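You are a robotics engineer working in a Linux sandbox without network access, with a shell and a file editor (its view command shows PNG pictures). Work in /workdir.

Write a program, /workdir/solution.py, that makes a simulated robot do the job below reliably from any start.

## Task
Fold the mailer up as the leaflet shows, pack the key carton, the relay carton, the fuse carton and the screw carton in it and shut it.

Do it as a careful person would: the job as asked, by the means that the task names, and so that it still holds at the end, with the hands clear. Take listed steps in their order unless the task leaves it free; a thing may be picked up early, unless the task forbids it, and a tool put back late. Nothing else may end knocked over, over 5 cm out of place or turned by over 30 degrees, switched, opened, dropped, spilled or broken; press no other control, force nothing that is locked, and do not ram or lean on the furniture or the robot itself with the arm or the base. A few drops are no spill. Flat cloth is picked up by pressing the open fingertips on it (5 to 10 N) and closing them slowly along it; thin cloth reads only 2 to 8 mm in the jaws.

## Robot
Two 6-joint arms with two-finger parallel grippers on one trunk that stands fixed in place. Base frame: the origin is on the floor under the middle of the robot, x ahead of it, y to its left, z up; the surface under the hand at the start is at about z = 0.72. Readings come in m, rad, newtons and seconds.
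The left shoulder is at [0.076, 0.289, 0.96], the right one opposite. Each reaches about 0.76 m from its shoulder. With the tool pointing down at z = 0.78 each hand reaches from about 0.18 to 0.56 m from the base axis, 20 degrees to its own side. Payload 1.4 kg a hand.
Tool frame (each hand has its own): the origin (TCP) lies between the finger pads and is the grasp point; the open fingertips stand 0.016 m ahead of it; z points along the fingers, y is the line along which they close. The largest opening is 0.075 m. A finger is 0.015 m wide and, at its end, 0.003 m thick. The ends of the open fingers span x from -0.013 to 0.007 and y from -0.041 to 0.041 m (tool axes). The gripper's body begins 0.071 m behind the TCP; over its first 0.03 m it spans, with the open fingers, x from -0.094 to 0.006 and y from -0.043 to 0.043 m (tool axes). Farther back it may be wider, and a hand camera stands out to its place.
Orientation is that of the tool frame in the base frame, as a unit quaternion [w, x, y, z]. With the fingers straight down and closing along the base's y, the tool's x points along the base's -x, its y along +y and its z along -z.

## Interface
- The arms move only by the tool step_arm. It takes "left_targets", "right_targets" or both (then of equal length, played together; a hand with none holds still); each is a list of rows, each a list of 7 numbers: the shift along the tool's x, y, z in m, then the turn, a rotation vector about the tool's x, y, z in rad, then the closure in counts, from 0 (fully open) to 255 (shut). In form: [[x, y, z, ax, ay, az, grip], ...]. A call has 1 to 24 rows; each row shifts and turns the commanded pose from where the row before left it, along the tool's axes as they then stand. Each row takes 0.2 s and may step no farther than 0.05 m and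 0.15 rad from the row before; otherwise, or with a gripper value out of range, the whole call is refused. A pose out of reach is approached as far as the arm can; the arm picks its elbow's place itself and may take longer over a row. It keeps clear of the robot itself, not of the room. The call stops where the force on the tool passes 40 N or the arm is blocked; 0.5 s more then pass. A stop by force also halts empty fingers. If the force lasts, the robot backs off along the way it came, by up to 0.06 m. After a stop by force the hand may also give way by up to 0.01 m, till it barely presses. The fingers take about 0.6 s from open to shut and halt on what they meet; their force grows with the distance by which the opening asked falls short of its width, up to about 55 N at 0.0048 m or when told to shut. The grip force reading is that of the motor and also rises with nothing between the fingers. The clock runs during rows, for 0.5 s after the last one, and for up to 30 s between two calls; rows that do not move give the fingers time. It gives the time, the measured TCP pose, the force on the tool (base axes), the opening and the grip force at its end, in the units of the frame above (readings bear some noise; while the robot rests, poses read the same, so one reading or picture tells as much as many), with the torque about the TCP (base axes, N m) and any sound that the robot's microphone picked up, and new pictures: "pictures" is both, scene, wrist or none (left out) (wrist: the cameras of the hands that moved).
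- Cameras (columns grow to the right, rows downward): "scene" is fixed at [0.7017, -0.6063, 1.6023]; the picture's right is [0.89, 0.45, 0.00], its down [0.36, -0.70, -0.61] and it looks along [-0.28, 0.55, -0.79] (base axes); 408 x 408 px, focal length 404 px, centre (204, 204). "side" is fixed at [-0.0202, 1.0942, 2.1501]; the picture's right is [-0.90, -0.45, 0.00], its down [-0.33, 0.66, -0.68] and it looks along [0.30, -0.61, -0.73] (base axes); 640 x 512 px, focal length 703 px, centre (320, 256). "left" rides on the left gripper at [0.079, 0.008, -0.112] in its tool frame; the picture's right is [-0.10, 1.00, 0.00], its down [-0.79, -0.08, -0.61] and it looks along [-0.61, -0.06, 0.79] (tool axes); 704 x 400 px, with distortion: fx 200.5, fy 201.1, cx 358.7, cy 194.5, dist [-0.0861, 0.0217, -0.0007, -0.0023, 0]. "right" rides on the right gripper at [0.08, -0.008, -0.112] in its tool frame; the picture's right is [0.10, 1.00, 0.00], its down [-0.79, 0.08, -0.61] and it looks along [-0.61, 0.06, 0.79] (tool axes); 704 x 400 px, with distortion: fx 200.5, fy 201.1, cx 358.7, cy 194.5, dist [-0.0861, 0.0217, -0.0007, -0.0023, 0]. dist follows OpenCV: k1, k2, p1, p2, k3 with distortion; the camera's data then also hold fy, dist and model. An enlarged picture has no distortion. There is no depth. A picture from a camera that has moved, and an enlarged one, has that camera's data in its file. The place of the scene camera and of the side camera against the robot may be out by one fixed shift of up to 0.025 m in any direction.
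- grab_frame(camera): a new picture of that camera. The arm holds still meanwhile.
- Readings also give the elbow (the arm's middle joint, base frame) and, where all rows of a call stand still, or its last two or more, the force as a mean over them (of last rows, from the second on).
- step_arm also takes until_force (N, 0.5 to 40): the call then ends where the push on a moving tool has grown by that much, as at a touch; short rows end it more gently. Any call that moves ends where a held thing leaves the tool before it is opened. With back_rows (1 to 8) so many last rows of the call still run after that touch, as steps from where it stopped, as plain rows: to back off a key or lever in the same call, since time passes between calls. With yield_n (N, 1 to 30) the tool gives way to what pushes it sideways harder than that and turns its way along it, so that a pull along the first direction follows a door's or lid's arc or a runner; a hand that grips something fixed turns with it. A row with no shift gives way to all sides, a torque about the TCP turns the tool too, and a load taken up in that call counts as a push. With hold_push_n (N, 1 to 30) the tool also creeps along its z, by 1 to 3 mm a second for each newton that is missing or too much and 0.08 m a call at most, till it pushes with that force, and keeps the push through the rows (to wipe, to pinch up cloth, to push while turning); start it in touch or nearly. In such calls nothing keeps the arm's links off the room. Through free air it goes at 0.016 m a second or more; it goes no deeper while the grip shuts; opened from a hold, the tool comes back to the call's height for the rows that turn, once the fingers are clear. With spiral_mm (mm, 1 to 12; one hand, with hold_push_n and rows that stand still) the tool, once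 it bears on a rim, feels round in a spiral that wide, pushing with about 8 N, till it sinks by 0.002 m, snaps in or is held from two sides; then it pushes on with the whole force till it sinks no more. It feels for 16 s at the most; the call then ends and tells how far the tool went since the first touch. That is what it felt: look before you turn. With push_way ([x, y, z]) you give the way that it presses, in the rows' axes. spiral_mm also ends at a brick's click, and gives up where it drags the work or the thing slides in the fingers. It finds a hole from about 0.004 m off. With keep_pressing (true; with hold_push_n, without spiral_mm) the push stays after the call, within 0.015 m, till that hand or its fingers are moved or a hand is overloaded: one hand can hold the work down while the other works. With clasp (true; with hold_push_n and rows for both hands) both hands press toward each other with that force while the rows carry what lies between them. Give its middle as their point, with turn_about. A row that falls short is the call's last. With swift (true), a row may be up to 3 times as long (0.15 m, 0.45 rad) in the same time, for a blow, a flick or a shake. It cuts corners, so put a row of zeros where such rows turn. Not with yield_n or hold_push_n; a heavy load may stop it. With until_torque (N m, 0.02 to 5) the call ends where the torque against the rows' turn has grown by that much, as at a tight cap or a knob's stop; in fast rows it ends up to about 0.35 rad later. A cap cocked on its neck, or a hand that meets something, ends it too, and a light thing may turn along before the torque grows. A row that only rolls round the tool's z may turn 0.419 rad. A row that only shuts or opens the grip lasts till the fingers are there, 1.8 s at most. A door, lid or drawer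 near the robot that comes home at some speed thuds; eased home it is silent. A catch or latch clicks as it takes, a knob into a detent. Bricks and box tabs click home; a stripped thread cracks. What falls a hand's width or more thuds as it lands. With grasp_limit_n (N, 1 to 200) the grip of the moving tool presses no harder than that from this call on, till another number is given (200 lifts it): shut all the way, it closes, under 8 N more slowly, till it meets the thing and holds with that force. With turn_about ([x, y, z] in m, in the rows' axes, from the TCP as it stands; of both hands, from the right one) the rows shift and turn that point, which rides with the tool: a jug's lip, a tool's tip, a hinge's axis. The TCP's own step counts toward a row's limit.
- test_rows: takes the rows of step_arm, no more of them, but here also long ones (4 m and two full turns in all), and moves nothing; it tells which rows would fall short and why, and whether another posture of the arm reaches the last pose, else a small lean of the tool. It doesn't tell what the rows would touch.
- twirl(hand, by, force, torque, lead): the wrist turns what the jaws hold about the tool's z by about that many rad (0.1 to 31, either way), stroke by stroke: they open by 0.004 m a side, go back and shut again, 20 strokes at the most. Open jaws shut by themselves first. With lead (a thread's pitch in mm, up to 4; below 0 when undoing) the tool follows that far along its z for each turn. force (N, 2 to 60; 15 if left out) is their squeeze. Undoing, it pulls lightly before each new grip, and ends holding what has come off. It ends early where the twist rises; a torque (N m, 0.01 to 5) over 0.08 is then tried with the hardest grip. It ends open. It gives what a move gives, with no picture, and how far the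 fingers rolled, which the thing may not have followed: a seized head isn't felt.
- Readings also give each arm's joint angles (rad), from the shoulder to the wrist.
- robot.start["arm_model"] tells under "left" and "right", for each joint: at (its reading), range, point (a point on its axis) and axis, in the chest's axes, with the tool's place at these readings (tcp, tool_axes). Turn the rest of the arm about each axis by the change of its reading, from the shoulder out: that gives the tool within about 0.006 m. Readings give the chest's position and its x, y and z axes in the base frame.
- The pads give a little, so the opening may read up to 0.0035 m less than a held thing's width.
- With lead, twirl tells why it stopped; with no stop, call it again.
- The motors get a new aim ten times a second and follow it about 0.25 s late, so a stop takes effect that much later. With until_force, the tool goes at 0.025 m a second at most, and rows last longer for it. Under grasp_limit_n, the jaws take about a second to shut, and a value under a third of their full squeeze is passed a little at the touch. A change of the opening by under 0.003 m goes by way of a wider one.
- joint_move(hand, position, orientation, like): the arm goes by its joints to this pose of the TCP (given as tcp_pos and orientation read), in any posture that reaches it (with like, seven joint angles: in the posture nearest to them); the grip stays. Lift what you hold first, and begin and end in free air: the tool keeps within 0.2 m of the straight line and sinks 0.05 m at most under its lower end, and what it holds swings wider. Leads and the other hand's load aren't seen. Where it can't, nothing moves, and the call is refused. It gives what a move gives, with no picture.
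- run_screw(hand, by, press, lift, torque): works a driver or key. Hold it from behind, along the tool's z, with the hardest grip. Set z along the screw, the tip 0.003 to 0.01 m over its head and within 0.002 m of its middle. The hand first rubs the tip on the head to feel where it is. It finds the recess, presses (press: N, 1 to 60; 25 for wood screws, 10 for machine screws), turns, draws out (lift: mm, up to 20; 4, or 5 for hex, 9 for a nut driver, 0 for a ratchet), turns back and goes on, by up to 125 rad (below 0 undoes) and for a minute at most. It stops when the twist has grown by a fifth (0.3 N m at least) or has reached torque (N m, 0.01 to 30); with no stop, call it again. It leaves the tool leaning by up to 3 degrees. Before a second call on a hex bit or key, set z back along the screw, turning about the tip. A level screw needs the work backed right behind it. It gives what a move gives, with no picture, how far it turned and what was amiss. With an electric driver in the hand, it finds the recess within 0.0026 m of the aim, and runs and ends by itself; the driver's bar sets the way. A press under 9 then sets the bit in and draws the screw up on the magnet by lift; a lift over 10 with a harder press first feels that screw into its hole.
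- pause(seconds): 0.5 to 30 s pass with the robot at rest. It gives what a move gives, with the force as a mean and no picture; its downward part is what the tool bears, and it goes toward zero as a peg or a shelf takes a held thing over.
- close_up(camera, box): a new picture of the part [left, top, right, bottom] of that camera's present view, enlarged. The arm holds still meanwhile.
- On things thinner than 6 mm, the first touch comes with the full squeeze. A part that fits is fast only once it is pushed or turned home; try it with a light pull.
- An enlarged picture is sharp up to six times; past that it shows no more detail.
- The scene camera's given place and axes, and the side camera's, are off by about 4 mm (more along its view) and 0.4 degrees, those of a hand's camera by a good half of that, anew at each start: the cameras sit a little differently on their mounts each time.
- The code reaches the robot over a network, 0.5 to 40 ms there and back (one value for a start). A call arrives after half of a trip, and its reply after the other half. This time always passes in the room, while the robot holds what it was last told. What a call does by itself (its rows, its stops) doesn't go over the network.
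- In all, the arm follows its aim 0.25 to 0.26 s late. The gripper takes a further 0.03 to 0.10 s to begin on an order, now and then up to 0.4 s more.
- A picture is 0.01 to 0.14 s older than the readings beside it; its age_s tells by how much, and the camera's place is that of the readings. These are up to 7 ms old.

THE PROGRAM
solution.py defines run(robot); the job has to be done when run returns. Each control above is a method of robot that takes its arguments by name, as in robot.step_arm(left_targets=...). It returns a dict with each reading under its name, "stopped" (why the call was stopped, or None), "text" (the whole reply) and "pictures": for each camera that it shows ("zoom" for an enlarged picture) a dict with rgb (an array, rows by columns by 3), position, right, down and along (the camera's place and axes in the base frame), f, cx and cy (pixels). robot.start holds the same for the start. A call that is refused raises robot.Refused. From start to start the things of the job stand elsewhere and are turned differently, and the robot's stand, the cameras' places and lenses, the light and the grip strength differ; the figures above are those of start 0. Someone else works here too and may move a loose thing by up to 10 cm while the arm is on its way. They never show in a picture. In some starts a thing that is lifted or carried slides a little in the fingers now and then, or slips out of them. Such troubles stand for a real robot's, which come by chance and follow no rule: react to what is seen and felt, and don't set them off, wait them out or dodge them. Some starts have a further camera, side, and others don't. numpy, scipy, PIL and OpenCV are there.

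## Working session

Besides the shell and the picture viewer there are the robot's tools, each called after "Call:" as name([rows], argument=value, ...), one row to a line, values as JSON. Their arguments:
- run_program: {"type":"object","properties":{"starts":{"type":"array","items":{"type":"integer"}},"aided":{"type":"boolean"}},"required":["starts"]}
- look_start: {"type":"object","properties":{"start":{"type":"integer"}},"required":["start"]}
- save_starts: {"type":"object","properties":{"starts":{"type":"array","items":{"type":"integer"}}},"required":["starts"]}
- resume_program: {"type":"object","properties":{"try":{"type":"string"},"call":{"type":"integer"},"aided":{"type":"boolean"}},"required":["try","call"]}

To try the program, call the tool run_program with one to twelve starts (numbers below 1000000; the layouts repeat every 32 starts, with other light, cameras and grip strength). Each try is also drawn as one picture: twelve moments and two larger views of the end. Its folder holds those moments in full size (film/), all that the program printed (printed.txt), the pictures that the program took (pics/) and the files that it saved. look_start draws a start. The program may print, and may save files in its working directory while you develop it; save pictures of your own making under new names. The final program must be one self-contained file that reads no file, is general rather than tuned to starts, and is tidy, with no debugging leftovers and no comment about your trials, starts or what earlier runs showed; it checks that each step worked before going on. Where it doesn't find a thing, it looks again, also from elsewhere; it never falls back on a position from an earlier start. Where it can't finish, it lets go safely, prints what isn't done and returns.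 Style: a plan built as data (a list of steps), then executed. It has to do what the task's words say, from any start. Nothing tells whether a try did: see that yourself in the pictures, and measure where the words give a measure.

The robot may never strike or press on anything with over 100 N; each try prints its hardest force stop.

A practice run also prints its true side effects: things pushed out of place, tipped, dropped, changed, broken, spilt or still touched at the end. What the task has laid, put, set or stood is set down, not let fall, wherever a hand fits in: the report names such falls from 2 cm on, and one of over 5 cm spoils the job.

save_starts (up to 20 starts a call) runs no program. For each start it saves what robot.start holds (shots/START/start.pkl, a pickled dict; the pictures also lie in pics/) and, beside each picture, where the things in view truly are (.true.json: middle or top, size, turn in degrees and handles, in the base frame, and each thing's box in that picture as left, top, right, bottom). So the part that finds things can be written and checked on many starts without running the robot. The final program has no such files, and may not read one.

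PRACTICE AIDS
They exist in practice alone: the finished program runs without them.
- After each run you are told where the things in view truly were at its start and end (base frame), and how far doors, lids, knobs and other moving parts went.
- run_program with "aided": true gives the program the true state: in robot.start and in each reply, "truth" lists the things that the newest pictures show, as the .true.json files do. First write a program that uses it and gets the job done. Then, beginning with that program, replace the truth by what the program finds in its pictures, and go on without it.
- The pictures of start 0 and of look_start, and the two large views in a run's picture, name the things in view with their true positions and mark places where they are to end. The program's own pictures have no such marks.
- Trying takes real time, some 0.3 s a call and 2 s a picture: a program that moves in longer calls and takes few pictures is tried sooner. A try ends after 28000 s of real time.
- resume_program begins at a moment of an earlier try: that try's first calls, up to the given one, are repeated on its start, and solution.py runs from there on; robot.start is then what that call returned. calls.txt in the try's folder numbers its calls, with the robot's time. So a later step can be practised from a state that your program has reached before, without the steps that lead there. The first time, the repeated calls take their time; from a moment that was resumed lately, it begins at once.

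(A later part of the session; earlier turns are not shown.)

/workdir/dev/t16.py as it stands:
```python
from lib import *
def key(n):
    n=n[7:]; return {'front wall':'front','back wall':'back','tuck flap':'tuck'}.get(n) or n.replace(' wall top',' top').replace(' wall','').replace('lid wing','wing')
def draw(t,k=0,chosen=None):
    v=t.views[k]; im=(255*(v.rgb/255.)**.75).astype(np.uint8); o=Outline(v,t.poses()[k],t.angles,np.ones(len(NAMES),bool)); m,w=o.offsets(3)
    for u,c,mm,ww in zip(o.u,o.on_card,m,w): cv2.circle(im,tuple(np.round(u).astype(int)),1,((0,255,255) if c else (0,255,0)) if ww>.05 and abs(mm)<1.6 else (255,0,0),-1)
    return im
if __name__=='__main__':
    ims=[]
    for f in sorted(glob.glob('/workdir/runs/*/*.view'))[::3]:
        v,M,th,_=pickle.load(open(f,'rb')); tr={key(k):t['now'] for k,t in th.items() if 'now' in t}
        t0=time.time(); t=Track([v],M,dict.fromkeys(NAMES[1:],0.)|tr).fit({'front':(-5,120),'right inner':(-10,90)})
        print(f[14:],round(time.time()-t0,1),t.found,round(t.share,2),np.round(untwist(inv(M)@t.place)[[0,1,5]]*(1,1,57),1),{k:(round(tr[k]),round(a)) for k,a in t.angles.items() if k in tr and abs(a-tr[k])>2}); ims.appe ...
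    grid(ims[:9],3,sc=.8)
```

```bash
cd /workdir; cat src/p8a_prepare.py src/p8b_cartons.py; cat dev/over.py; cat dev/show.sh
```

```text
# ---------------------------------------------------------------- steps: getting ready

STATION = (395, -70)
PACKING = (385, 0)
CALIBRATION = (((150, -20, 130), (0, 0, 180)), ((160, 50, 100), (25, 110, 195)),
               ((140, -30, 70), (10, 135, 135)), ((150, 10, 70), (30, 180, 100)))
LOOKOUTS = (((330, 360, 160), (0, 0, 135)), ((430, 400, 180), (0, 0, 180)), ((300, 470, 170), (10, 90, 160)), ((400, 290, 170), (0, 0, 170)))


def look_from(job, place, p, lean):
    point = to(p, leaning(*lean), opening=OPEN, tip=TIP)
    job.go(RIGHT, point, point, place, wait=2)
    return job.look(*HANDS)


def blank_sights(views, place):
    fits = [(view, *fit_flat(view, find_blank([view], place)[0])) for view in views if view.arm]
    return [(view, T, info) for view, T, info, found in fits
            if found > 100 and abs((view.pose @ T)[2, 3] - BENCH) < 40 and (view.pose @ T)[2, 2] > cos(7)]


def calibrated(job, sights):
    if len({view.arm for view, _, _ in sights}) == 2:
        job.place, error = calibrate(job.arms, sights, job.place)
        for arm in job.arms.values():
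            arm.aim = arm.pose()
        return error < 2


def survey(job):
    """Find the blank, calibrate both arms on it, then map the bench and the cartons."""
    views = job.look('scene', *HANDS)
    job.place = find_blank(views)[0]
    sights, views = blank_sights(views, job.place), views[1:]
    calibrated(job, sights)
    for place, (p, lean) in [(job.near(), pose) for pose in CALIBRATION] + [(ROOM, pose) for pose in LOOKOUTS[:2]]:
        views += look_from(job, place, p, lean)
        sights += blank_sights(views[-2:], job.place)
    if len(sights) < 8 or not calibrated(job, sights):
        raise Trouble('the blank was not seen well enough')
    for view in views:
        view.pose = view.arm.chain(view.q + view.arm.error(view.q))[0] @ view.arm.mount
    for name in CARTONS:
        job.cartons[name] = locate(job, name, views)
    job.bench = Bench(views, footprint(job.place) + [rectangle(T, *CARTONS[name][:2]) for name, T in job.cartons.items()])


def locate(job, name, views=()):
    """Find a carton anywhere in these views, or else from further lookouts."""
    sights = [(LIKELY, None)]
    for lookout in (*LOOKOUTS, None):
        sights += [sight_carton(view, name, view.pose[:3, 3] + 100 * view.pose[:3, 2], 300) for view in views]
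        score, T = max(sights, key=lambda sight: sight[0])
        if score > SURE or lookout is None:
            break
        views = look_from(job, ROOM, *lookout)
    if T is None:
        raise Trouble(f'the {name} carton is not seen')
    return T


def between(A, B, t):
    return flat_frame(*(A[:2, 3] + t * (B[:2, 3] - A[:2, 3])), yaw_of(A) + t * wrap(yaw_of(B) - yaw_of(A)))


def distance(A, B):
    """How far the mailer's rim moves from one place to the other."""
    return np.linalg.norm(A[:2, 3] - B[:2, 3]) + 200 * abs(np.radians(wrap(yaw_of(A) - yaw_of(B))))


def plan_route(job):
    """Choose where the blank is to lie, and a way there on which it meets nothing that has to stay."""
    def conflict(place):
        return (job.bench.stamp(footprint(place), 15) & job.bench.taken).sum()

    def route(shift):
        n = int(distance(job.place, goal) / 7) + 2
        return [frame((*(shift * sin(180 * t)), 0)) @ between(job.place, goal, t) for t in np.linspace(0, 1, n)]
    edge = job.bench.edge
    x = max(STATION[0], edge + 138) if edge < 277 else np.clip(STATION[0], edge + 78, edge + 108)
    goal = min((flat_frame(x, y, -90) for y in range(STATION[1], -171, -10)), key=lambda T: conflict(T) - T[1, 3] / 20)
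    shifts = sorted(np.mgrid[-60:91:30, -90:31:30].reshape(2, -1).T, key=lambda shift: max(map(conflict, route(shift)[::5])) + np.hypot(*shift) / 20)
    job.route = route(next((shift for shift in shifts if can_slide(job, route(shift))), shifts[0]))


def working_area(job):
    """The part of the bench that the blank and the hands sweep."""
    areas = [outline for place in job.route[::3] + job.route[-1:] for outline in footprint(place)]
    for place in job.route[-1], flat_frame(*STATION, -90):
        areas += [rectangle(place @ frame((0, 45, 0)), 520, 370), rectangle(place @ frame((0, -10, 0)), 650, 60)]
    return job.bench.stamp(areas + [rectangle(flat_frame(*PACKING, -90) @ frame((0, 60, 0)), 440, 80)], 30)


NOOKS = {1: (162, -68, -45), 2: (162, 68, 45), 3: (116, 128.5, 15), 4: (97, 241, 35)}
CAGES = [((a, side), (b, -side)) for side in (RIGHT, LEFT) for a, b in ((1, 2), (2, 1), (1, 4), (4, 1), (1, 3), (3, 1), (3, 3))]


def nook_point(place, nook, out=0):
    (x, y, way), side = NOOKS[nook[0]], nook[1]
    return apply(place, (side * (x + out * cos(way)), y + out * sin(way), 0))


def poking(side, p):
    """A comfortable orientation for a fingertip at p on the bench."""
    way = p[:2] - SHOULDER * (1, -side)
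    return leaning(np.clip((np.hypot(*way) - 410) / 5, 0, 30), np.degrees(np.arctan2(way[1], way[0])), side * np.interp(p[0], (220, 330), (100, 60)))


def reachable(arm, T, room=.12):
    corners = apply(T, [(86, 0, -117), (-94, 43, -70), (-94, -43, -70), (6, 43, -70), (6, -43, -70)])
    return corners[0, 0] > 197 and corners[:, 0].min() > 172 and arm.reach(T) > room


def cage_reach(job, cage, route):
    """For how many places of the route the two hands can keep their fingertips in these nooks."""
    for i in range(0, len(route) + 2, 3):
        right, left = (nook_point(route[min(i, len(route) - 1)], nook, 15 * (i == 0)) for nook in cage)
        if left[1] - right[1] < 130 or not all(
                p[0] > job.bench.edge + 10 and reachable(job.arm(side), frame(p, poking(side, p)) @ frame(-TIP))
                for side, p in ((RIGHT, right), (LEFT, left))):
            return max(i - 2, 0)
    return len(route)


def best_cage(job, route):
    return max(((cage_reach(job, cage, route), cage) for cage in CAGES), key=lambda choice: choice[0])


def can_slide(job, route):
    count = best_cage(job, route)[0]
    return count == len(route) or count > 5 and can_slide(job, route[count - 1:])


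def slide_along(job, cage, route):
    def paths(points):
        return {hand_of(side): points(side, nook, mate) for side, nook, mate in zip((RIGHT, LEFT), cage, cage[::-1])}

    def at(side, nook, place, out=0, z=0, **more):
        p = nook_point(place, nook, out)
        return to(p - z * poking(side, p)[:, 2], poking(side, p), opening=0, tip=TIP, **more)

    def sliding(side, nook, mate):
        return [at(side, nook, B, push=1.5 * unit(nook_point(B, mate) - nook_point(B, nook)) + (0, 0, -2)
                   + unit(nook_point(B, nook) - nook_point(A, nook))) for A, B in zip(route[:1] + route, route + route[-1:])]
    job.move(np.eye(4), paths(lambda side, nook, _: at(side, nook, route[0], 15, 100)), wait=2)
    job.see()
    if distance(job.place, route[0]) > 25:
        return
    route[0] = job.place
    job.move(np.eye(4), paths(lambda side, nook, _: [
        at(side, nook, route[0], 15, 14, speed=22), at(side, nook, route[0], 15, push=(0, 0, -2), speed=4),
        at(side, nook, route[0], 15, push=(0, 0, -2)), at(side, nook, route[0], 3, push=(0, 0, -2), speed=4)]))
    job.move(np.eye(4), paths(sliding), wait=2)
    job.move(np.eye(4), paths(lambda side, nook, _: [at(side, nook, route[-1], 4), at(side, nook, route[-1], 8, 12, speed=6),
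                                                     at(side, nook, route[-1], 8, 110)]), wait=2)
    job.place = route[-1]
    job.see()


def slide(job):
    """Cage the flat blank between two fingertips, set in opposite nooks of its outline, and slide it."""
    for _ in range(8):
        if distance(job.place, job.route[-1]) < 24:
            return job.rest()
        ahead = job.route[min(int(np.argmin([distance(job.place, T) for T in job.route])) + 6, len(job.route) - 1):]
        route = [between(job.place, ahead[0], t) for t in np.linspace(0, 1, int(distance(job.place, ahead[0]) / 7) + 2)] + ahead[1:]
        count, cage = best_cage(job, route)
        if count < 2:
            break
        slide_along(job, cage, route[:count])
    raise Trouble('the blank is not at the working place')


# ---------------------------------------------------------------- steps: the cartons

GRASP_HEIGHT = 4
BERTHS = {'key': (0, 36, 16), 'relay': (-54, -10, 0), 'fuse': (1, -10, 0), 'screw': (54, -10, 0)}
UPRIGHT = [frame((0, 0, GRASP_HEIGHT), leaning(0, 0, fin)) @ frame(-TIP) for fin in (0, 180)]
LEANING = [frame((0, 0, GRASP_HEIGHT + tilt / 10), leaning(tilt, fin + back, fin)) @ frame(-TIP)
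           for tilt in (12, 24, 34) for fin in (0, 180, 90, 270) for back in (0, 180)]


def raised(T, z):
    """The tool's pose T drawn back along the fingers till it is z higher."""
    return T @ frame((0, 0, z / T[2, 2]))


def tool_to(T, **more):
    return to(apply(T, TIP), T[:3, :3], tip=TIP, **more)


def grasp_width(name, grasp):
    return np.abs(grasp[:2, 1]) @ CARTONS[name][:2]


def side_of(T):
    return LEFT if T[1, 3] > 0 else RIGHT


def can_grasp(job, side, name, T, grasp):
    return grasp_width(name, grasp) < 55 and all(reachable(job.arm(side), raised(T @ grasp, z)) for z in (0, 80))


def grasps_for(job, side, name, T, grasps):
    """The grasps by which this hand can take a carton at T, the handiest first."""
    return sorted((G for G in grasps if can_grasp(job, side, name, T, G)), key=lambda G: 10 * G[2, 2] - job.arm(side).reach(T @ G))


def see_carton(job, side, name, T, span=130):
    score, seen = sight_carton(job.look(hand_of(side))[0], name, T[:3, 3], span, T[2, 3])
    return aligned(seen, T) if score + .2 * (distance(aligned(seen, T), T) < 40) > LIKELY else None


def aligned(T, like):
    return T if abs(wrap(yaw_of(T) - yaw_of(like))) < 90 else T @ flat_frame(0, 0, 180, 0)


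def pick(job, side, name, grasp):
    """Hover, look again, and take the carton if it still lies there. Tells whether it did."""
    hand, arm, T, width = hand_of(side), job.arm(side), job.cartons[name], grasp_width(name, grasp)
    job.move(np.eye(4), {hand: [tool_to(raised(T @ grasp, 80), opening=OPEN), tool_to(raised(T @ grasp, 60))]}, wait=2)
    seen = see_carton(job, side, name, T)
    job.cartons[name] = locate(job, name) if seen is None else seen
    if seen is None or distance(job.cartons[name], T) > 45:
        return False
    goal = job.cartons[name] @ grasp
    job.move(np.eye(4), {hand: [tool_to(raised(goal, 30), speed=15, opening=min(width + 30, OPEN)), tool_to(goal, speed=7)]}, wait=2)
    if arm.pose()[2, 3] < goal[2, 3] + 6:
        job.move(np.eye(4), {hand: to(opening=0)}, wait=2, grasp_limit_n=20)
        if abs(arm.gap - width + 1.5) < 4:
            return True
    raise Trouble(f'the {name} carton was missed')


def transfer(job, side, name, grasp, goal, height, aside=(0, 0, 0)):
    """Carry the held carton to `goal` at this height, coming in from `aside`; set it down and let go."""
    hand, arm, width, over = hand_of(side), job.arm(side), grasp_width(name, grasp), raised(goal @ grasp, height)
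    job.move(np.eye(4), {hand: [tool_to(raised(arm.aim, height), speed=15), tool_to(frame(aside) @ over), tool_to(over)]}, speed=25, wait=2)
    if arm.gap < width - 6:
        raise Trouble(f'the {name} carton slipped out')
    expected = arm.pose() @ inv(grasp)
    seen = see_carton(job, side, name, expected, 30)
    if seen is not None:
        shift = inv(expected) @ seen
        goal = goal @ frame((-shift[0, 3] * abs(grasp[1, 1]), -shift[1, 3] * abs(grasp[0, 1]), 0))
    job.cartons[name] = goal
    job.move(np.eye(4), {hand: [tool_to(raised(goal @ grasp, 15), speed=12), tool_to(goal @ grasp, speed=4)]}, wait=2)
    job.move(np.eye(4), {hand: to(opening=width + 11)}, wait=2, grasp_limit_n=200)
    job.move(np.eye(4), {hand: tool_to(raised(arm.aim, max(height, 70)), speed=15)}, wait=2)


def parking_places(job, name):
    """Free places beside the working area from which the carton is easy to take, nearest first."""
    bench, size = job.bench, CARTONS[name][:2]
    others = bench.stamp([rectangle(T, *CARTONS[n][:2]) for n, T in job.cartons.items() if n != name], 30)
    blocked = cv2.dilate(bench.taken.astype(np.uint8), np.ones((11, 13))) | others | working_area(job) | (bench.points[..., 0] < bench.edge + 20)
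    spots = bench.points[::4, ::4][blocked[::4, ::4] == 0]
    spots = spots[(spots[:, 0] > 215) & (np.linalg.norm(np.abs(spots) - SHOULDER, axis=1) < 480)]
    for p in spots[np.argsort(np.linalg.norm(spots - job.cartons[name][:2, 3], axis=1))]:
        for T in (flat_frame(*p, yaw) for yaw in (0, 90, 45, 135)):
            if not (bench.stamp([rectangle(T, *size)]) & blocked).any() and grasps_for(job, side_of(T), name, T, UPRIGHT):
                yield from (T, T @ flat_frame(0, 0, 180, 0))


def park(job, name):
    """Move a carton to where it is out of the way and easy to take."""
    for _ in range(4):
        T = job.cartons[name]
        grasps = [(side, G) for side in (side_of(T), -side_of(T)) for G in grasps_for(job, side, name, T, UPRIGHT + LEANING)[:3]]
        side, grasp, goal = next(((side, G, goal) for goal in parking_places(job, name) for side, G in grasps
                                  if can_grasp(job, side, name, goal, G)), (None,) * 3)
        if grasp is None:
            raise Trouble(f'the {name} carton cannot be moved aside')
        if pick(job, side, name, grasp):
            transfer(job, side, name, grasp, goal, 32)
            seen = see_carton(job, side, name, goal)
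            job.cartons[name] = locate(job, name) if seen is None else seen
            return
    raise Trouble(f'the {name} carton keeps moving')


def clear(job, name):
    """Move a carton aside if it lies where the blank or the hands will go."""
    for _ in range(3):
        if not (job.bench.stamp([rectangle(job.cartons[name], *CARTONS[name][:2])]) & cv2.erode(working_area(job).astype(np.uint8), np.ones((5, 5)))).any():
            return
        park(job, name)
    raise Trouble(f'the {name} carton is still in the way')


def packed(job, name):
    corners = rectangle(inv(job.place) @ job.cartons[name], *CARTONS[name][:2])
    return (np.abs(corners[:, :2]) < (90, 62)).all()


def pack(job, name):
    """Take a carton from the bench and lay it in its berth."""
    x, y, tilt = BERTHS[name]
    for _ in range(4):
        if packed(job, name):
            return
        side = side_of(job.cartons[name])
        grasps = grasps_for(job, side, name, job.cartons[name], UPRIGHT)
        if not grasps:
            park(job, name)
        elif pick(job, side, name, grasps[0]):
            fins = 180 if x + 10 * side > 0 else 0
            berth = job.place @ frame((x, y, CARD + tilt / 5), stance(0, tilt, fins) @ grasps[0][:3, :3].T)
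            transfer(job, side, name, grasps[0], berth, 85, job.place[:3, 0] * (230 * side - x))
            seen = see_carton(job, side, name, job.place @ frame((x, y, CARD)))
            job.go(side, [to((210, -30, 110)), REST])
            job.cartons[name] = locate(job, name) if seen is None else seen
    raise Trouble(f'the {name} carton is not in the mailer')
"""Dev overlay: logs, records views, saves states, resumes."""
import sys,os; sys.path.insert(0,'/workdir/dev')
import lib
from lib import *
from t16 import key
import traceback
def where():
    f=sys._getframe(); o=[]
    while f:
        if '/src/p8' in f.f_code.co_filename: o.append(f'{f.f_code.co_name}:{f.f_lineno}')
        f=f.f_back
    return o[0] if o else '-'
def SH(n): return {'front':'F','back':'B','lid':'lid','tuck':'tuck'}.get(n) or ''.join(w[0] for w in n.split())
def tframe(t): return flat_frame(*np.array(t['centre'][:2])*1e3,t['yaw'],z=t['foot_top_z'][0]*1e3)
class Dev(Job):
    def __init__(s,robot,fix=True):
        s.robot=robot; s.full=open('full.txt','w'); s.out=open('log.txt','w'); s.tr=open('trace.txt','w'); s.step=0; s.r=robot.start
        if robot.start['t']>0:
            me=np.r_[robot.start['t']/50,robot.start['left_joint angles'],robot.start['right_joint angles']]
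            c=[(round(np.abs(np.array(k)-me).max(),3),-int(f.split('/')[3][:3]),f) for f in glob.glob('/workdir/runs/*/s*.key') for k in [json.load(open(f))]]
            d,_,f=min(c); s.__dict__.update(pickle.load(open(f[:-3]+'st','rb'))); s.p('resumed',f[14:],d)
        else:
            s.calls=0; s.th={}; s.new={}; Job.__init__(s,robot); s.note(robot.start)
        s.fix=fix; s.line=''
    def p(s,*a): print(*a,file=s.out,flush=True); print('>>',*a,file=s.tr,flush=True)
    def note(s,r):
        s.full.write(f'#{s.calls} '+r['text']+'\n\n'); s.full.flush(); s.r=r
        if r.get('truth') and r.get('pictures'): s.new.update({t['name']:t for t in r['truth']}); s.th.update(s.new)
    def call(s,c,**k):
        if c=='step_arm': s.new={}
        try: r=Job.call(s,c,**k)
        except s.robot.Refused as e: s.p('  REFUSED',where(),str(e)[:200]); raise
        s.calls+=1; s.note(r)
        if 'left_tcp_pos' in r: s.key=[r['t']/50,*r['left_joint angles'],*r['right_joint angles']]
        return r
    def move(s,place,paths,**k):
        try: Job.move(s,place,paths,**k)
        finally:
            M=np.eye(4) if s.place is None else s.place; o=f"#{s.calls} {s.r.get('t',0):.0f}s {where()} "
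            for h in paths:
                a=s.arms[h]; t=apply(inv(M)@a.pose(),a.tip); o+=f"{h[0].upper()}{ints(t)} e{ints(t-apply(inv(M)@a.aim,a.tip))} F{ints(M[:3,:3].T@a.force)} "
                if a.room(a.goal)<.03: o+=f'!!room{a.goal} '
                if abs(a.gap-a.opening)>1.5: o+=f"gap{a.gap:.1f} "
            extra=[l for l in s.r['text'].split('\n') if not l.startswith(('left_','right_','t:','chest','stopped','stops so')) and 'joints allow' not in l]
            if s.r.get('stopped'): o+='STOP '+s.r['stopped'][:150]
            if extra: o+=' | '+' '.join(extra)[:200]
            print(o,file=s.tr,flush=True)
            if 'STOP' in o or '!!' in o or (extra and 'click' not in o): s.p('  '+o)
    def look(s,*c):
        V=Job.look(s,*c)
        for v in V: v.call=s.calls; v.th=dict(s.new)
        s.last=V; return V
    def dump(s,name,obj):
        def lean(v):
            w=object.__new__(View); w.__dict__.update(v.__dict__); w.image=None; w.arm=None; return w
        obj=dict(obj); obj['views']=[lean(v) for v in obj['views']]; pickle.dump(obj,open(f'{name}{s.calls:03d}.pk','wb'))
    def truths(s): return {key(k):t['now'] for k,t in s.new.items() if 'now' in t and k.startswith('mailer')}
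    def off(s):
        if 'mailer' not in s.new: return ''
        d=inv(tframe(s.new['mailer']))@s.place; return f" d{ints(d[:2,3])},{yaw_of(d):.1f}"+(f" tilt{s.new['mailer']['tilt']}" if s.new['mailer']['tilt'] else '')
    def see(s,loose=()):
        P,A,err=s.place,dict(s.angles),None; c0=s.calls
        try: Job.see(s,loose)
        except Trouble as e: err=e
        tr=s.truths(); d=inv(P)@s.place; s.dump('see',dict(views=s.last,place=P,angles=A,loose=dict(loose),truth=tr,after=s.place,mailer=s.new.get('mailer')))
        o=f"  see#{s.calls} {TR[0].share:.2f}/{TR[0].found:.0f}{'+'*(s.calls-c0>2)} mv{ints(d[:2,3])},{yaw_of(d):.1f}{s.off()} "
        for n in dict(loose):
            o+=f"{SH(n)}{s.angles[n]:.0f}"+(f"({tr[n]:.0f})" if n in tr and abs(tr[n]-s.angles[n])>2 else '')+' '
            if s.fix and n in tr and abs(tr[n]-s.angles[n])>6: s.angles[n]=tr[n]; o+='OVR '
        o+=' '.join(f"[{SH(n)}{t:.0f}]" for n,t in tr.items() if n not in dict(loose) and abs(t-s.angles[n])>6)
        s.p(o)
        if err: raise err
    def save(s):
        json.dump(s.key,open(f's{s.calls}.key','w'))
        pickle.dump({k:v for k,v in s.__dict__.items() if k not in('full','out','tr','robot','r','last')},open(f's{s.calls}.st','wb'))
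    def zoom(s,name,cam='scene',p=(0,0,30),half=70):
        c=s.cam; u=c.project(apply(inv(c.pose)@s.place,p)); r=s.call('close_up',camera=cam,box=[int(u[0]-half),int(u[1]-half),int(u[0]+half),int(u[1]+half)])
        cv2.imwrite(name+'.png',r['pictures']['zoom']['rgb'][:,:,::-1])
TR=[None]
_fit=Track.fit
def fit(t,loose): TR[0]=t; return _fit(t,loose)
Track.fit=fit
def cerr(job,name,T):
    t=job.new.get(name+' carton') or job.th.get(name+' carton')
    if T is None or t is None: return 'None' if T is None else ints(T[:2,3])
    return f"{ints(T[:2,3])} d{ints(T[:2,3]-np.array(t['centre'][:2])*1e3)},{wrap(yaw_of(T)-t['yaw'],180):.0f}"+(f" tilt{t['tilt']}" if t['tilt'] else '')
_see_carton,_locate=lib.see_carton,lib.locate
def see_carton(job,side,name,T,*a):
    R=_see_carton(job,side,name,T,*a); job.dump('car',dict(views=job.last,name=name,T=T,a=a,R=R)); job.p(f'  {where()}#{job.calls} {name[0]} {cerr(job,name,R)}'); return R
def locate(job,name,views=()):
    if views and name=='key': job.dump('sur',dict(views=views,th=job.th,place=job.place))
    T=_locate(job,name,views); job.p(f'  locate {name[0]} {cerr(job,name,T)}')
    t=job.th.get(name+' carton')
    if job.fix and t and np.linalg.norm(T[:2,3]-np.array(t['centre'][:2])*1e3)>35: job.p('  OVR'); return tframe(t)
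    return T
lib.see_carton,lib.locate=see_carton,locate
def devrun(robot,last=99,fix=True,tries=3,skip=()):
    job=Dev(robot,fix); lib.TRIES=tries
    if not hasattr(job,'cam'): job.cam=View(robot.start['pictures']['scene']); job.cam.rgb=job.cam.image=None
    def wrapped(k,st):
        def act(job,*a):
            job.step=k; c=job.calls; t0=time.process_time()
            if k in skip: return
            if c: job.save()
            print(f'== {k} {st.title}',file=job.tr)
            try: st.action(job,*a)
            except (Trouble,robot.Refused) as e:
                job.p(f'{k} {st.action.__name__}{a} #{c}-{job.calls} FAIL {str(e)[:150]}')
                if job.place is not None: job.zoom(f'z{job.calls:03d}',half=90); job.p('   ',' '.join(f'{SH(n)}{t:.0f}' for n,t in job.truths().items() if abs(t)>2),job.off())
                raise
            if job.calls>c: job.p(f"{k} {st.action.__name__} #{c} {job.key[0]*50:.0f}s"+(job.off() if k==0 else '')+(f' cpu{time.process_time()-t0:.0f}' if time.process_time()-t0>8 else ''))
            if st.action is plan_route: job.p(f'  edge{job.bench.edge:.0f} goal{ints(job.route[-1][:2,3])}')
        return st._replace(action=act)
    try: left=execute(job,[wrapped(k,st) for k,st in enumerate(PLAN[:last+1])],job.step)
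    except Exception: job.p(traceback.format_exc()[-900:]); return job
    if not left and last<len(PLAN)-1: job.step=last+1; job.save()
    job.p('END',len(left),job.calls); return job
#!/bin/bash
cd /workdir; n=$(ls runs | sort -n | tail -1 | cut -d_ -f1)
for r in runs/${n}_*; do echo "== $r"; cat $r/log.txt; grep -A12 Traceback $r/printed.txt | tail -8; done
[ -n "$1" ] && python3 dev/mont.py "$1" ${2:-3} ${3:-0.7} $(ls -d runs/${n}_start${4}* | head -1)
exit 0
```

```bash
cd /workdir; grep -n "^def " dev/ops.py; sed -n '/^def side_raise/,/^def wing/p' dev/ops.py | head -120; cat runs/076_start60/log.txt | tail -40
```

```text
5:def on(panel,p,**ang): return apply(panel_frames({k.replace('_',' '):v for k,v in ang.items()})[panel],p)
6:def resume(robot,f,n):
8:def ori(side,front=0,fin=90): return turn((0,1,0),side)@turn((1,0,0),front)@leaning(0,0,fin)
10:def mir(w):
16:def A(x,s,W=None,O=None,tag='',**k):
20:def T_(x,s,W,tag='',**k):
24:def relax(x,s): x.arms[HN[s]].bias=np.zeros(6)
25:def dwell(x,s,w,z,n=5):
29:def holdpath(p,R,f=20,z=90,tip=TIP): return [to((*p,z),R,opening=0,tip=tip),to((*p,15),speed=20),to((*p,2),push=(0,0,-2),speed=4),to((*p,2),push=(0,0,-2)),to((*p,2),push=(0,0,-f))]
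30:def here(x,s): return x.tip(HN[s],x.arms[HN[s]].aim)*(s,1,1)
31:def unhold(x,s,z=90):
33:def ang(x,n):
36:def pic(x,s,name,box=(200,40,520,280)): x.wz(name,HN[s],box)
37:def TM(x): m=x.th['mailer']; return flat_frame(*np.array(m['centre'][:2])*1e3,m['yaw'])
38:def anchor(x): x.D=x.M@inv(TM(x))
39:def follow(x): x.M=x.D@TM(x)
40:def fix(x,s,tag=''):
45:def meas(x,s,tag=''):
48:def pinch(x,s,p,out,R0,tx=1,end=-25,near=36.5,help=6,P=11,tilt=1.6,F=20,gap=75,look=False,spin=.12,slow=True):
66:def Rs(lean,hd=0,rho=0): return turn((1,0,0),rho)@turn((0,0,1),hd)@turn((0,1,0),lean)@N
67:def row(table,a):
69:def tagged(w,**k): return w|dict(ang={n.replace('_',' '):v for n,v in k.items()})
70:def front_pinch(x,s):
74:def front_wall(x,s,tag='a'):
85:def back_wall(x,s,tag='b'):
95:def back_over(x,s,tag='c'):
108:def ear(x,s,wall,tag='e',w0=86,peak=174):
119:def ears(x,s,tag):
121:def rehold(x,s,p,R): A(x,s,O=unhold(x,s,50)+holdpath(p,R,z=50),tag='hold',wait=2)
122:def swap(x,s,p,R,z=100):
125:def SP(o,t,i,r,off=0,Y=-12):
128:def sw(x,s,o,t,i,r,side,f=0,drag=0,gap=0,off=0,front=25,face=0,**k):
131:def square_front(x,s,tag='q'):
138:def square_back(x,s,tag='r',B=88,twist=-20):
148:def grip(x,s,F):
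150:def side_lift(x,s,tag,F=4.5):
154:def side_raise(x,s,tag):
159:def side_top(x,s,tag):
162:def side_down(x,s,tag):
170:def side_seat(x,s,tag):
185:def ridge(x,s,tag):
190:def side(x,s,tag,hold=((-62,-32),ori(0,11,94))):
194:def park(x,s):
196:def front_hold(x,s,X=-68,place=None):
207:def front_free(x,s):
210:def wingP(x,s,e,f=0,gap=None,off=0,r=42,lean=52,out=0,S=58):
213:def wing(x,s,tag):
219:def wing_off(x,s,tag):
222:def tuckP(x,s,lam,tau,N=0,T=0,rho=38,off=0,X=30,gap=0,fin=180,front=12,side=20,B=90):
225:def tuck_fold(x,s,tag,gap=54,goal=104):
239:def backstop(x,s,tag):
242:def pin(x,s,tag,F=15):
246:def cage(x,s,l,t=112,N=5,L=2,rho=35,X=35):
250:def polar(p): d=p[1:]-(61.5,62.9); return np.hypot(*d),np.degrees(np.arctan2(-d[0],d[1]))
251:def close(x,s,tag,goal=70):
258:def press(x,s,tag):
def side_raise(x,s,tag):
    A(x,s,[to((248,-12,3),ori(50,15),speed=8),to((214,-12,3),speed=6)],tag='under')
    def w(o,r,f): return sw(x,s,o,16,14,r,I(o,(10,90),(50,25)),f,-.5,off=3,front=I(o,(0,60),(15,25)))
    A(x,s,[w(o,r,1.2) for o,r in((0,36),(15,33),(30,30))],speed=10,tag='30'); pic(x,s,tag+'0')
    A(x,s,[w(o,r,f) for o,r,f in((45,28,1.3),(60,26,1.4),(75,24,1.5),(91,22,2))],speed=12,tag='92'); pic(x,s,tag+'1')
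def side_top(x,s,tag):
    for k,W in enumerate(([(30,14,25,30,3.5),(45,14,24,60,4)],[(60,15,22,70,4.5),(75,15,20,70,4.5),(88,15,18,70,4.5)])):
        T_(x,s,[sw(x,s,91,t,i,22,sd,f,gap=g,face=2) for t,i,sd,g,f in W],speed=5,tag='top'); pic(x,s,tag+str(k+2))
def side_down(x,s,tag):
    def w(i,r,f=2.5,t=90,drag=.5):
        p=SP(90,t,i,r)[0]; side=I(i,(14,40),(15,0)); gap=float(np.clip((106.5-p[0])/cos(side),8,75))
        return sw(x,s,90,t,i,r,side,f,drag,gap)
    T_(x,s,[w(15,32,3.5),w(18,42,3),w(25,50)],speed=6,tag='slide'); pic(x,s,tag+'4')
    T_(x,s,[w(i,50) for i in(38,50)],speed=8,tag='50'); relax(x,s)
    A(x,s,[w(62,50,2),w(74,50,1)],speed=8,tag='74'); pic(x,s,tag+'5')
    side_seat(x,s,tag)
def side_seat(x,s,tag):
    A(x,s,to((93,-12,14),ori(0,25),tip=TIP,push=(0,0,-1)),tag='centre',wait=2); grip(x,s,200)
    for k in range(5):
        A(x,s,to((99,-12,15)),tag='centre',wait=3)
        if x.arms[HN[s]].gap<11 or hasattr(x,'dry'): break
    else: raise Trouble('not seated')
    grip(x,s,7)
    for F in (12,15,18,21,24):
        z=x.tip(HN[s])[2]
        A(x,s,to((99,-12,z-2),push=(0,0,-F)),tag='down',wait=2)
        if hasattr(x,'dry') or 'click' in x.r['text'] or z<10: break
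    A(x,s,to((99,-12,x.tip(HN[s])[2]+1)),tag='ease'); pic(x,s,tag+'6')
    A(x,s,to(opening=35),tag='open',wait=2,grasp_limit_n=200)
    A(x,s,to((100,-25,100),speed=20),tag='up',wait=2); pic(x,s,tag+'7')
    x.ang=x.ang|{HN[s]+' '+n:90 for n in('outer','top','inner')}
def ridge(x,s,tag):
    R=ori(0,12,35); P=lambda z,f=0,**k: to((97,-2,z),R,push=(0,0,-f),tip=(3,0,16),opening=0,**k)
    A(x,s,to((130,-20,120)),unhold(x,s,110)+[to((-220,-20,120))],tag='away')
    A(x,s,[to((110,-10,110),ori(0,15,45),tip=TIP,opening=0),P(90),P(72,speed=8),P(67,2,speed=3),P(66,14)],tag='ridge',wait=3)
    A(x,s,[P(67),P(110,speed=20)],tag='up',wait=1); pic(x,s,tag+'8')
def side(x,s,tag,hold=((-62,-32),ori(0,11,94))):
    A(x,s,to((230,-12,110),ori(25,15),opening=0,tip=TIP),holdpath(*hold,z=110),tag='hold',wait=2)
    side_lift(x,s,tag); side_raise(x,s,tag); side_top(x,s,tag); side_down(x,s,tag); ridge(x,s,tag)

def park(x,s):
    return to(FLIP@apply(inv(x.M),(330,290,870)) if s<0 else apply(inv(x.M),(330,-290,870)),ori(10,0,100),tip=TIP)
def front_hold(x,s,X=-68,place=None):
    """the other hand takes the front wall"""
    R=ori(0,0,0); P=lambda z,**k: to((X,-62,z),R,tip=TIP,**k)
    A(x,-s,[mir(w) for w in(to((-130,-60,130),ori(0,0,45),tip=TIP,opening=40),P(95),P(34,speed=20))],park(x,s) if 0 else None,tag='over',wait=2)
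    A(x,-s,to(opening=16),tag='near'); grip(x,-s,200)
    if place:
        A(x,-s,mir(P(36)),tag='lift'); x.M=flat_frame(place[0],place[1]*s,-90)
        if hasattr(x,'dry'): x.c.M=x.M
        A(x,-s,[mir(P(36)),mir(P(33))],tag='carry',speed=15,spin=.06,wait=2)
    A(x,-s,mir(P(34,push=(0,0,-10))),tag='hold')
    if place and not hasattr(x,'dry'): x.zoom('zc',(0,30,60),80); x.D=x.D.copy(); follow(x)
def front_free(x,s):
    p=here(x,-s); A(x,-s,to(p),tag='ease'); A(x,-s,to(opening=30),tag='open',wait=2,grasp_limit_n=200)
    A(x,-s,[to((p[0],p[1],95),speed=25),to((200,-50,130),ori(10,0,120))],tag='up')
def wingP(x,s,e,f=0,gap=None,off=0,r=42,lean=52,out=0,S=58):
  see#84 0.87/615 mv[9,-4],-1.9 d[3,-1],-0.9 
6 slide #76 160s
  see#109 0.93/753 mv[1,2],0.3 d[4,2],-0.5 F86 lfe-37 rfe-36 
7 fold_front #85 215s
  see#128 0.85/653 mv[-2,-1],0.4 d[3,1],-1.2 B29 lbe-2(0) rbe-3(0) 
8 start_back #109 262s
  see#145 0.74/722 mv[0,-1],-0.1 d[3,1],-1.3 B94 lbe-36 rbe-35 [rw10]
9 fold_back #128 298s
  see#150 0.76/366 mv[-2,-1],0.4 d[2,-1],-0.9 F82 B79 rbe89 [rw10]
11 fold_ear #145 315s
  see#156 0.79/388 mv[2,1],-0.3 d[4,0],-1.2 F78 B79 rfe-1(91) OVR [rw10]
12 fold_ear #150 334s
  see#162 0.85/329 mv[2,0],-0.3 d[6,0],-1.5 F80 B76 lbe88 
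13 fold_ear #156 354s
  see#168 0.72/312 mv[-2,1],0.3 d[4,2],-1.3 F76 B75 lfe91 
14 fold_ear #162 373s
  see#179 0.74/622 mv[1,-2],0.1 d[3,2],-1.2 F88 B76 [rw10]
15 square_front #168 393s
  see#188 0.68/262 mv[-3,-2],0.4 d[0,-1],-0.7 F88 B88 
16 square_back #179 417s
  see#219 0.63/569 mv[4,-3],-2.5 d[3,1],-1.2 F87 B88 ro102(0) OVR [ri0] [rt0]
17 fold_side(1,) #188-219 FAIL the right outer panel stands at 0 degrees
    rfe87 lfe90 rbe90  d[3,1],-1.2
  see#227 0.64/570 mv[-1,0],0.1 d[3,2],-1.1 ro0 rt89(0) OVR ri89(0) OVR 
  see#260 0.73/673 mv[0,0],0.1 d[3,2],-1.1 F87 B89 ro90 
17 fold_side #227 540s
  #261 546s raise_side:200 L[-251,-15,67] e[1,-3,-3] F[0,0,0] R[65,-30,3] e[0,2,1] F[0,0,25]  | the right forearm leant on something, up to 8 N
  see#290 0.66/608 mv[0,1],0.6 d[2,3],-0.4 F87 B87 lo104(0) OVR [li0] [lt-0]
18 fold_side(-1,) #260-290 FAIL the left outer panel stands at 0 degrees
    rt87 lfe90 ro90 rfe90 ri92  d[2,3],-0.4
  see#298 0.63/609 mv[1,0],-0.3 d[3,2],-0.7 lo-2(0) lt87(-0) OVR li94(0) OVR 
  see#329 0.64/586 mv[0,1],0.2 d[3,3],-0.5 F89 B87 lo105(0) OVR [li0] [lt-0]
18 fold_side(-1,) #298-329 FAIL the left outer panel stands at 0 degrees
    rt87 lfe90 ro90 rfe90 ri92  d[3,3],-0.5
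  see#337 0.64/592 mv[0,-1],-0.2 d[3,2],-0.7 lo-2(0) lt94(-0) OVR li87(0) OVR 
  see#367 0.63/582 mv[0,0],0.2 d[3,3],-0.5 F89 B87 lo104(0) OVR [li0] [lt-0]
18 fold_side(-1,) #337-367 FAIL the left outer panel stands at 0 degrees
    rt87 ro90 lfe90 rfe90 ri92  d[3,3],-0.5
  see#375 0.63/589 mv[0,0],-0.2 d[4,2],-0.7 lo-2(0) lt94(-0) OVR li87(0) OVR 
END 10 375
```

```bash
cd /workdir; sed -n '/== 17/,$p' runs/076_start60/trace.txt | cut -c1-190 | head -120
```

```text
== 17 fold the right side wall up and lock it
#189 418s raise_side:200 R[251,-14,70] e[-1,-2,0] F[-1,-1,1] 
#190 422s raise_side:201 R[237,-14,4] e[-2,-2,2] F[5,0,-1] 
#191 426s raise_side:203 R[194,-16,61] e[-7,-4,2] F[1,1,0] 
#192 431s raise_side:204 R[237,1,3] e[23,13,0] F[9,0,5] 
#193 433s raise_side:205 R[177,-14,64] e[-5,-2,2] F[1,1,-1] 
#194 436s raise_side:206 R[91,-17,90] e[-1,-5,-3] F[0,-1,0] 
#195 437s roll_side:215 R[80,-23,79] e[-4,-11,-8] F[0,-1,1] 
#196 438s roll_side:215 R[83,-18,75] e[5,-6,-6] F[-1,-1,1] 
#197 439s roll_side:215 R[81,-16,69] e[6,-4,-6] F[-1,0,0] 
#198 440s roll_side:215 R[79,-17,61] e[6,-5,-6] F[1,-2,1] 
#199 441s roll_side:215 R[78,-10,59] e[5,2,-2] F[0,-1,0] 
#200 442s roll_side:217 R[61,-9,61] e[-4,3,4] F[2,-1,0] 
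#201 443s roll_side:217 R[54,-9,57] e[-2,3,4] F[1,-1,1] 
#202 444s roll_side:217 R[49,-11,47] e[-2,1,2] F[1,-1,0] 
#203 445s roll_side:218 R[56,-12,35] e[0,0,0] F[0,-1,0] 
#204 446s roll_side:218 R[66,-14,25] e[3,-2,-2] F[0,-1,1] 
#205 447s roll_side:220 R[89,-17,13] e[8,-5,-4] F[-1,1,0] 
#206 449s seat_side:228 R[98,-17,10] e[5,-5,-4] F[0,-1,2] 
#207 450s seat_side:229 R[97,-16,10] e[4,-4,-4] F[3,0,3] gap2.3 
#208 451s seat_side:231 R[100,-15,10] e[1,-3,-5] F[-1,1,-2] gap2.0 
#209 452s seat_side:236 R[100,-15,11] e[1,-3,-4] F[-1,1,-3] gap2.6 
#210 454s seat_side:241 R[98,-13,5] e[-1,-1,-4] F[-1,0,13] gap2.6 
#211 455s seat_side:242 R[100,-15,4] e[1,-3,-2] F[1,-3,6] gap2.6 
#212 456s seat_side:243 R[98,-13,5] e[-1,-1,0] F[0,-1,2] 
#213 458s seat_side:244 R[130,-19,120] e[0,1,0] F[0,0,-1] 
#214 462s seat_side:245 L[-199,-30,119] e[1,0,-1] F[-1,2,0] 
#215 467s seat_side:246 R[104,-16,51] e[7,-14,-15] F[0,2,10] 
#216 469s seat_side:247 R[97,0,110] e[0,2,0] F[1,0,-1] 
#217 472s fold_side:261 R[200,-26,118] e[0,1,-2] F[-1,0,0] L[-199,-32,118] e[1,0,-2] F[0,1,-1] 
>>   see#219 0.63/569 mv[4,-3],-2.5 d[3,1],-1.2 F87 B88 ro102(0) OVR [ri0] [rt0]
>> 17 fold_side(1,) #188-219 FAIL the right outer panel stands at 0 degrees
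>>     rfe87 lfe90 rbe90  d[3,1],-1.2
#222 475s - L[-201,-38,119] e[1,0,-1] F[0,1,0] R[197,-15,118] e[0,1,-2] F[-1,-1,0] 
#223 477s - L[-217,-41,190] e[0,0,-1] F[0,0,0] R[212,-18,189] e[-1,0,-2] F[0,0,0] 
#224 478s - R[212,-18,189] e[-1,0,-2] F[-1,0,-1] L[-217,-41,190] e[0,0,-1] F[1,0,-1] 
#225 479s - R[202,-19,120] e[0,0,0] F[0,1,1] L[-198,-40,121] e[0,1,1] F[1,0,0] 
>>   see#227 0.64/570 mv[-1,0],0.1 d[3,2],-1.1 ro0 rt89(0) OVR ri89(0) OVR 
== 17 fold the right side wall up and lock it
#228 485s raise_side:200 R[254,-12,68] e[2,0,-2] F[0,-1,0] L[-64,-34,3] e[1,-2,1] F[0,1,24] 
#229 488s raise_side:201 R[235,-15,5] e[-4,-3,3] F[5,0,0] 
#230 492s raise_side:203 R[205,-15,58] e[3,-3,-2] F[4,0,1] 
#231 497s raise_side:204 R[217,-12,2] e[3,0,-1] F[2,1,-1] 
#232 499s raise_side:205 R[182,-13,60] e[1,-1,-1] F[2,1,-1] 
#233 502s raise_side:206 R[93,-15,89] e[1,-3,-3] F[1,-2,1] 
#234 503s roll_side:215 R[77,-15,88] e[-6,-3,1] F[1,-1,4] 
#235 504s roll_side:215 R[75,-14,82] e[-4,-2,1] F[0,0,4] 
#236 505s roll_side:215 R[81,-15,69] e[5,-3,-6] F[0,0,3] 
#237 506s roll_side:215 R[80,-14,66] e[7,-2,-1] F[2,-4,9] 
#238 507s roll_side:215 R[71,-15,62] e[-2,-3,2] F[-1,-4,9] 
#239 508s roll_side:217 R[68,-13,61] e[3,-1,3] F[4,-5,12] 
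#240 509s roll_side:217 R[55,-7,55] e[-1,5,2] F[2,-2,7] 
#241 510s roll_side:217 R[47,-4,48] e[-4,8,3] F[2,-2,7] 
#242 511s roll_side:218 R[59,-12,29] e[3,0,-6] F[0,0,1] 
#243 512s roll_side:218 R[66,-12,26] e[3,0,-2] F[-1,-1,2] 
#244 513s roll_side:220 R[77,-10,22] e[-4,2,5] F[-2,-2,6] 
#245 514s seat_side:228 R[88,-10,21] e[-5,2,7] F[1,-2,9] 
#246 516s seat_side:229 R[95,-10,21] e[2,2,7] F[1,-2,12] gap8.7 
#247 517s seat_side:231 R[98,-9,21] e[-1,3,6] F[-1,0,3] gap8.4 
#248 518s seat_side:236 R[97,-9,21] e[-2,3,6] F[-1,-1,4] gap8.9 
#249 519s seat_side:241 R[96,-9,21] e[-3,3,2] F[-2,2,6] gap9.0 
#250 520s seat_side:241 R[96,-11,19] e[-3,1,1] F[-2,1,9] gap9.0 
#251 522s seat_side:241 R[96,-15,7] e[-3,-3,-10] F[-3,4,6] gap9.4  | heard: click, click
#252 523s seat_side:242 R[98,-15,7] e[-1,-3,-2] F[0,-1,3] gap9.3 
#253 525s seat_side:243 R[98,-14,7] e[-1,-2,-2] F[0,-1,1] 
#254 527s seat_side:244 R[130,-20,118] e[0,0,-2] F[1,0,-1] 
#255 531s seat_side:245 L[-199,-31,118] e[1,-1,-2] F[1,1,0] 
#256 535s seat_side:246 R[96,-3,66] e[-1,-1,0] F[0,-1,16] 
#257 537s seat_side:247 R[96,-3,110] e[-1,-1,0] F[0,2,0] 
#258 540s fold_side:261 R[201,-20,117] e[0,-1,-3] F[-1,-1,0] L[-197,-41,119] e[1,0,-1] F[0,1,0] 
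>>   see#260 0.73/673 mv[0,0],0.1 d[3,2],-1.1 F87 B89 ro90 
>> 17 fold_side #227 540s
== 18 fold the left side wall up and lock it
#261 546s raise_side:200 L[-251,-15,67] e[1,-3,-3] F[0,0,0] R[65,-30,3] e[0,2,1] F[0,0,25]  | the right forearm leant on something, up to 8 N
>>   #261 546s raise_side:200 L[-251,-15,67] e[1,-3,-3] F[0,0,0] R[65,-30,3] e[0,2,1] F[0,0,25]  | the right forearm leant on something, up to 8 N
#262 549s raise_side:201 L[-228,-18,6] e[11,-6,4] F[0,0,0] 
#263 553s raise_side:203 L[-197,-20,56] e[5,-8,-3] F[-1,1,-1] 
#264 558s raise_side:204 L[-232,-15,3] e[-18,-3,0] F[-13,-4,8] 
#265 560s raise_side:205 L[-176,-16,63] e[5,-4,2] F[0,0,-2] 
#266 563s raise_side:206 L[-89,-18,89] e[4,-6,-4] F[-2,-1,0] 
#267 564s roll_side:215 L[-81,-22,79] e[3,-10,-7] F[0,0,1] 
#268 565s roll_side:215 L[-83,-18,73] e[-4,-6,-9] F[0,0,0] 
#269 566s roll_side:215 L[-84,-18,65] e[-9,-6,-10] F[-1,-1,0] 
#270 567s roll_side:215 L[-83,-15,61] e[-9,-3,-6] F[-1,-1,0] 
#271 568s roll_side:215 L[-81,-13,56] e[-7,-1,-5] F[-1,-1,0] 
#272 570s roll_side:217 L[-59,-8,63] e[6,4,5] F[-2,-3,-1] 
#273 571s roll_side:217 L[-52,-9,56] e[4,3,3] F[-1,-2,1] 
#274 572s roll_side:217 L[-47,-10,49] e[3,2,4] F[-1,-1,0] 
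#275 573s roll_side:218 L[-57,-11,36] e[0,1,1] F[-1,-3,1] 
#276 574s roll_side:218 L[-65,-12,27] e[-2,0,0] F[-2,-2,1] 
#277 575s roll_side:220 L[-90,-17,10] e[-9,-5,-7] F[0,0,0] 
#278 576s seat_side:228 L[-98,-18,8] e[-5,-6,-6] F[-2,-1,0] 
#279 577s seat_side:229 L[-98,-17,8] e[-5,-5,-6] F[-2,-1,1] gap2.3 
#280 578s seat_side:231 L[-99,-15,9] e[0,-3,-6] F[1,1,-3] gap1.9 
#281 579s seat_side:236 L[-99,-15,9] e[0,-3,-6] F[1,1,-2] gap2.8 
#282 580s seat_side:242 L[-99,-16,8] e[0,-4,-2] F[0,-2,3] gap2.8 
#283 582s seat_side:243 L[-98,-15,8] e[1,-3,-2] F[1,0,1] 
#284 584s seat_side:244 L[-130,-19,120] e[0,1,0] F[2,1,-1] 
#285 588s seat_side:245 R[201,-30,118] e[1,0,-2] F[-1,-1,-1] 
#286 592s seat_side:246 L[-129,-41,23] e[-32,-39,-43] F[-1,-1,0] 
#287 594s seat_side:247 L[-97,-2,107] e[0,0,-3] F[0,0,0] 
#288 597s fold_side:261 R[202,-19,118] e[0,1,-2] F[0,-2,-1] L[-198,-40,119] e[1,1,-1] F[1,-1,0] 
>>   see#290 0.66/608 mv[0,1],0.6 d[2,3],-0.4 F87 B87 lo104(0) OVR [li0] [lt-0]
>> 18 fold_side(-1,) #260-290 FAIL the left outer panel stands at 0 degrees
>>     rt87 lfe90 ro90 rfe90 ri92  d[2,3],-0.4
#293 600s - L[-198,-38,119] e[1,1,-1] F[-1,0,0] R[202,-21,118] e[0,1,-2] F[0,-1,0] 
#294 602s - L[-213,-44,190] e[0,-1,-1] F[0,-1,0] R[217,-25,190] e[1,-1,-1] F[0,-1,0] 
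#295 603s - R[217,-25,190] e[1,-1,-1] F[0,0,0] L[-212,-43,190] e[1,-1,-1] F[0,0,-1] 
#296 604s - R[202,-21,120] e[0,0,0] F[0,0,0] L[-198,-40,120] e[1,-2,0] F[-1,0,1] 
>>   see#298 0.63/609 mv[1,0],-0.3 d[3,2],-0.7 lo-2(0) lt87(-0) OVR li94(0) OVR 
== 18 fold the left side wall up and lock it
#299 610s raise_side:200 L[-252,-14,68] e[0,-2,-2] F[0,0,1] R[66,-37,2] e[1,-5,0] F[-1,0,24] 
#300 613s raise_side:201 L[-227,-18,6] e[12,-6,4] F[-1,0,0] 
#301 617s raise_side:203 L[-197,-19,57] e[4,-7,-2] F[-1,1,-1] 
#302 622s raise_side:204 L[-232,-13,3] e[-18,-1,0] F[-15,-4,9] 
#303 624s raise_side:205 L[-176,-13,64] e[6,-1,2] F[0,1,-2] 
#304 627s raise_side:206 L[-89,-18,89] e[4,-6,-3] F[-1,-1,0] 
#305 628s roll_side:215 L[-81,-22,80] e[3,-10,-7] F[0,0,0] 
#306 629s roll_side:215 L[-83,-18,72] e[-5,-6,-9] F[0,-1,1] 
#307 630s roll_side:215 L[-84,-17,65] e[-9,-5,-10] F[-1,-1,1] 
```

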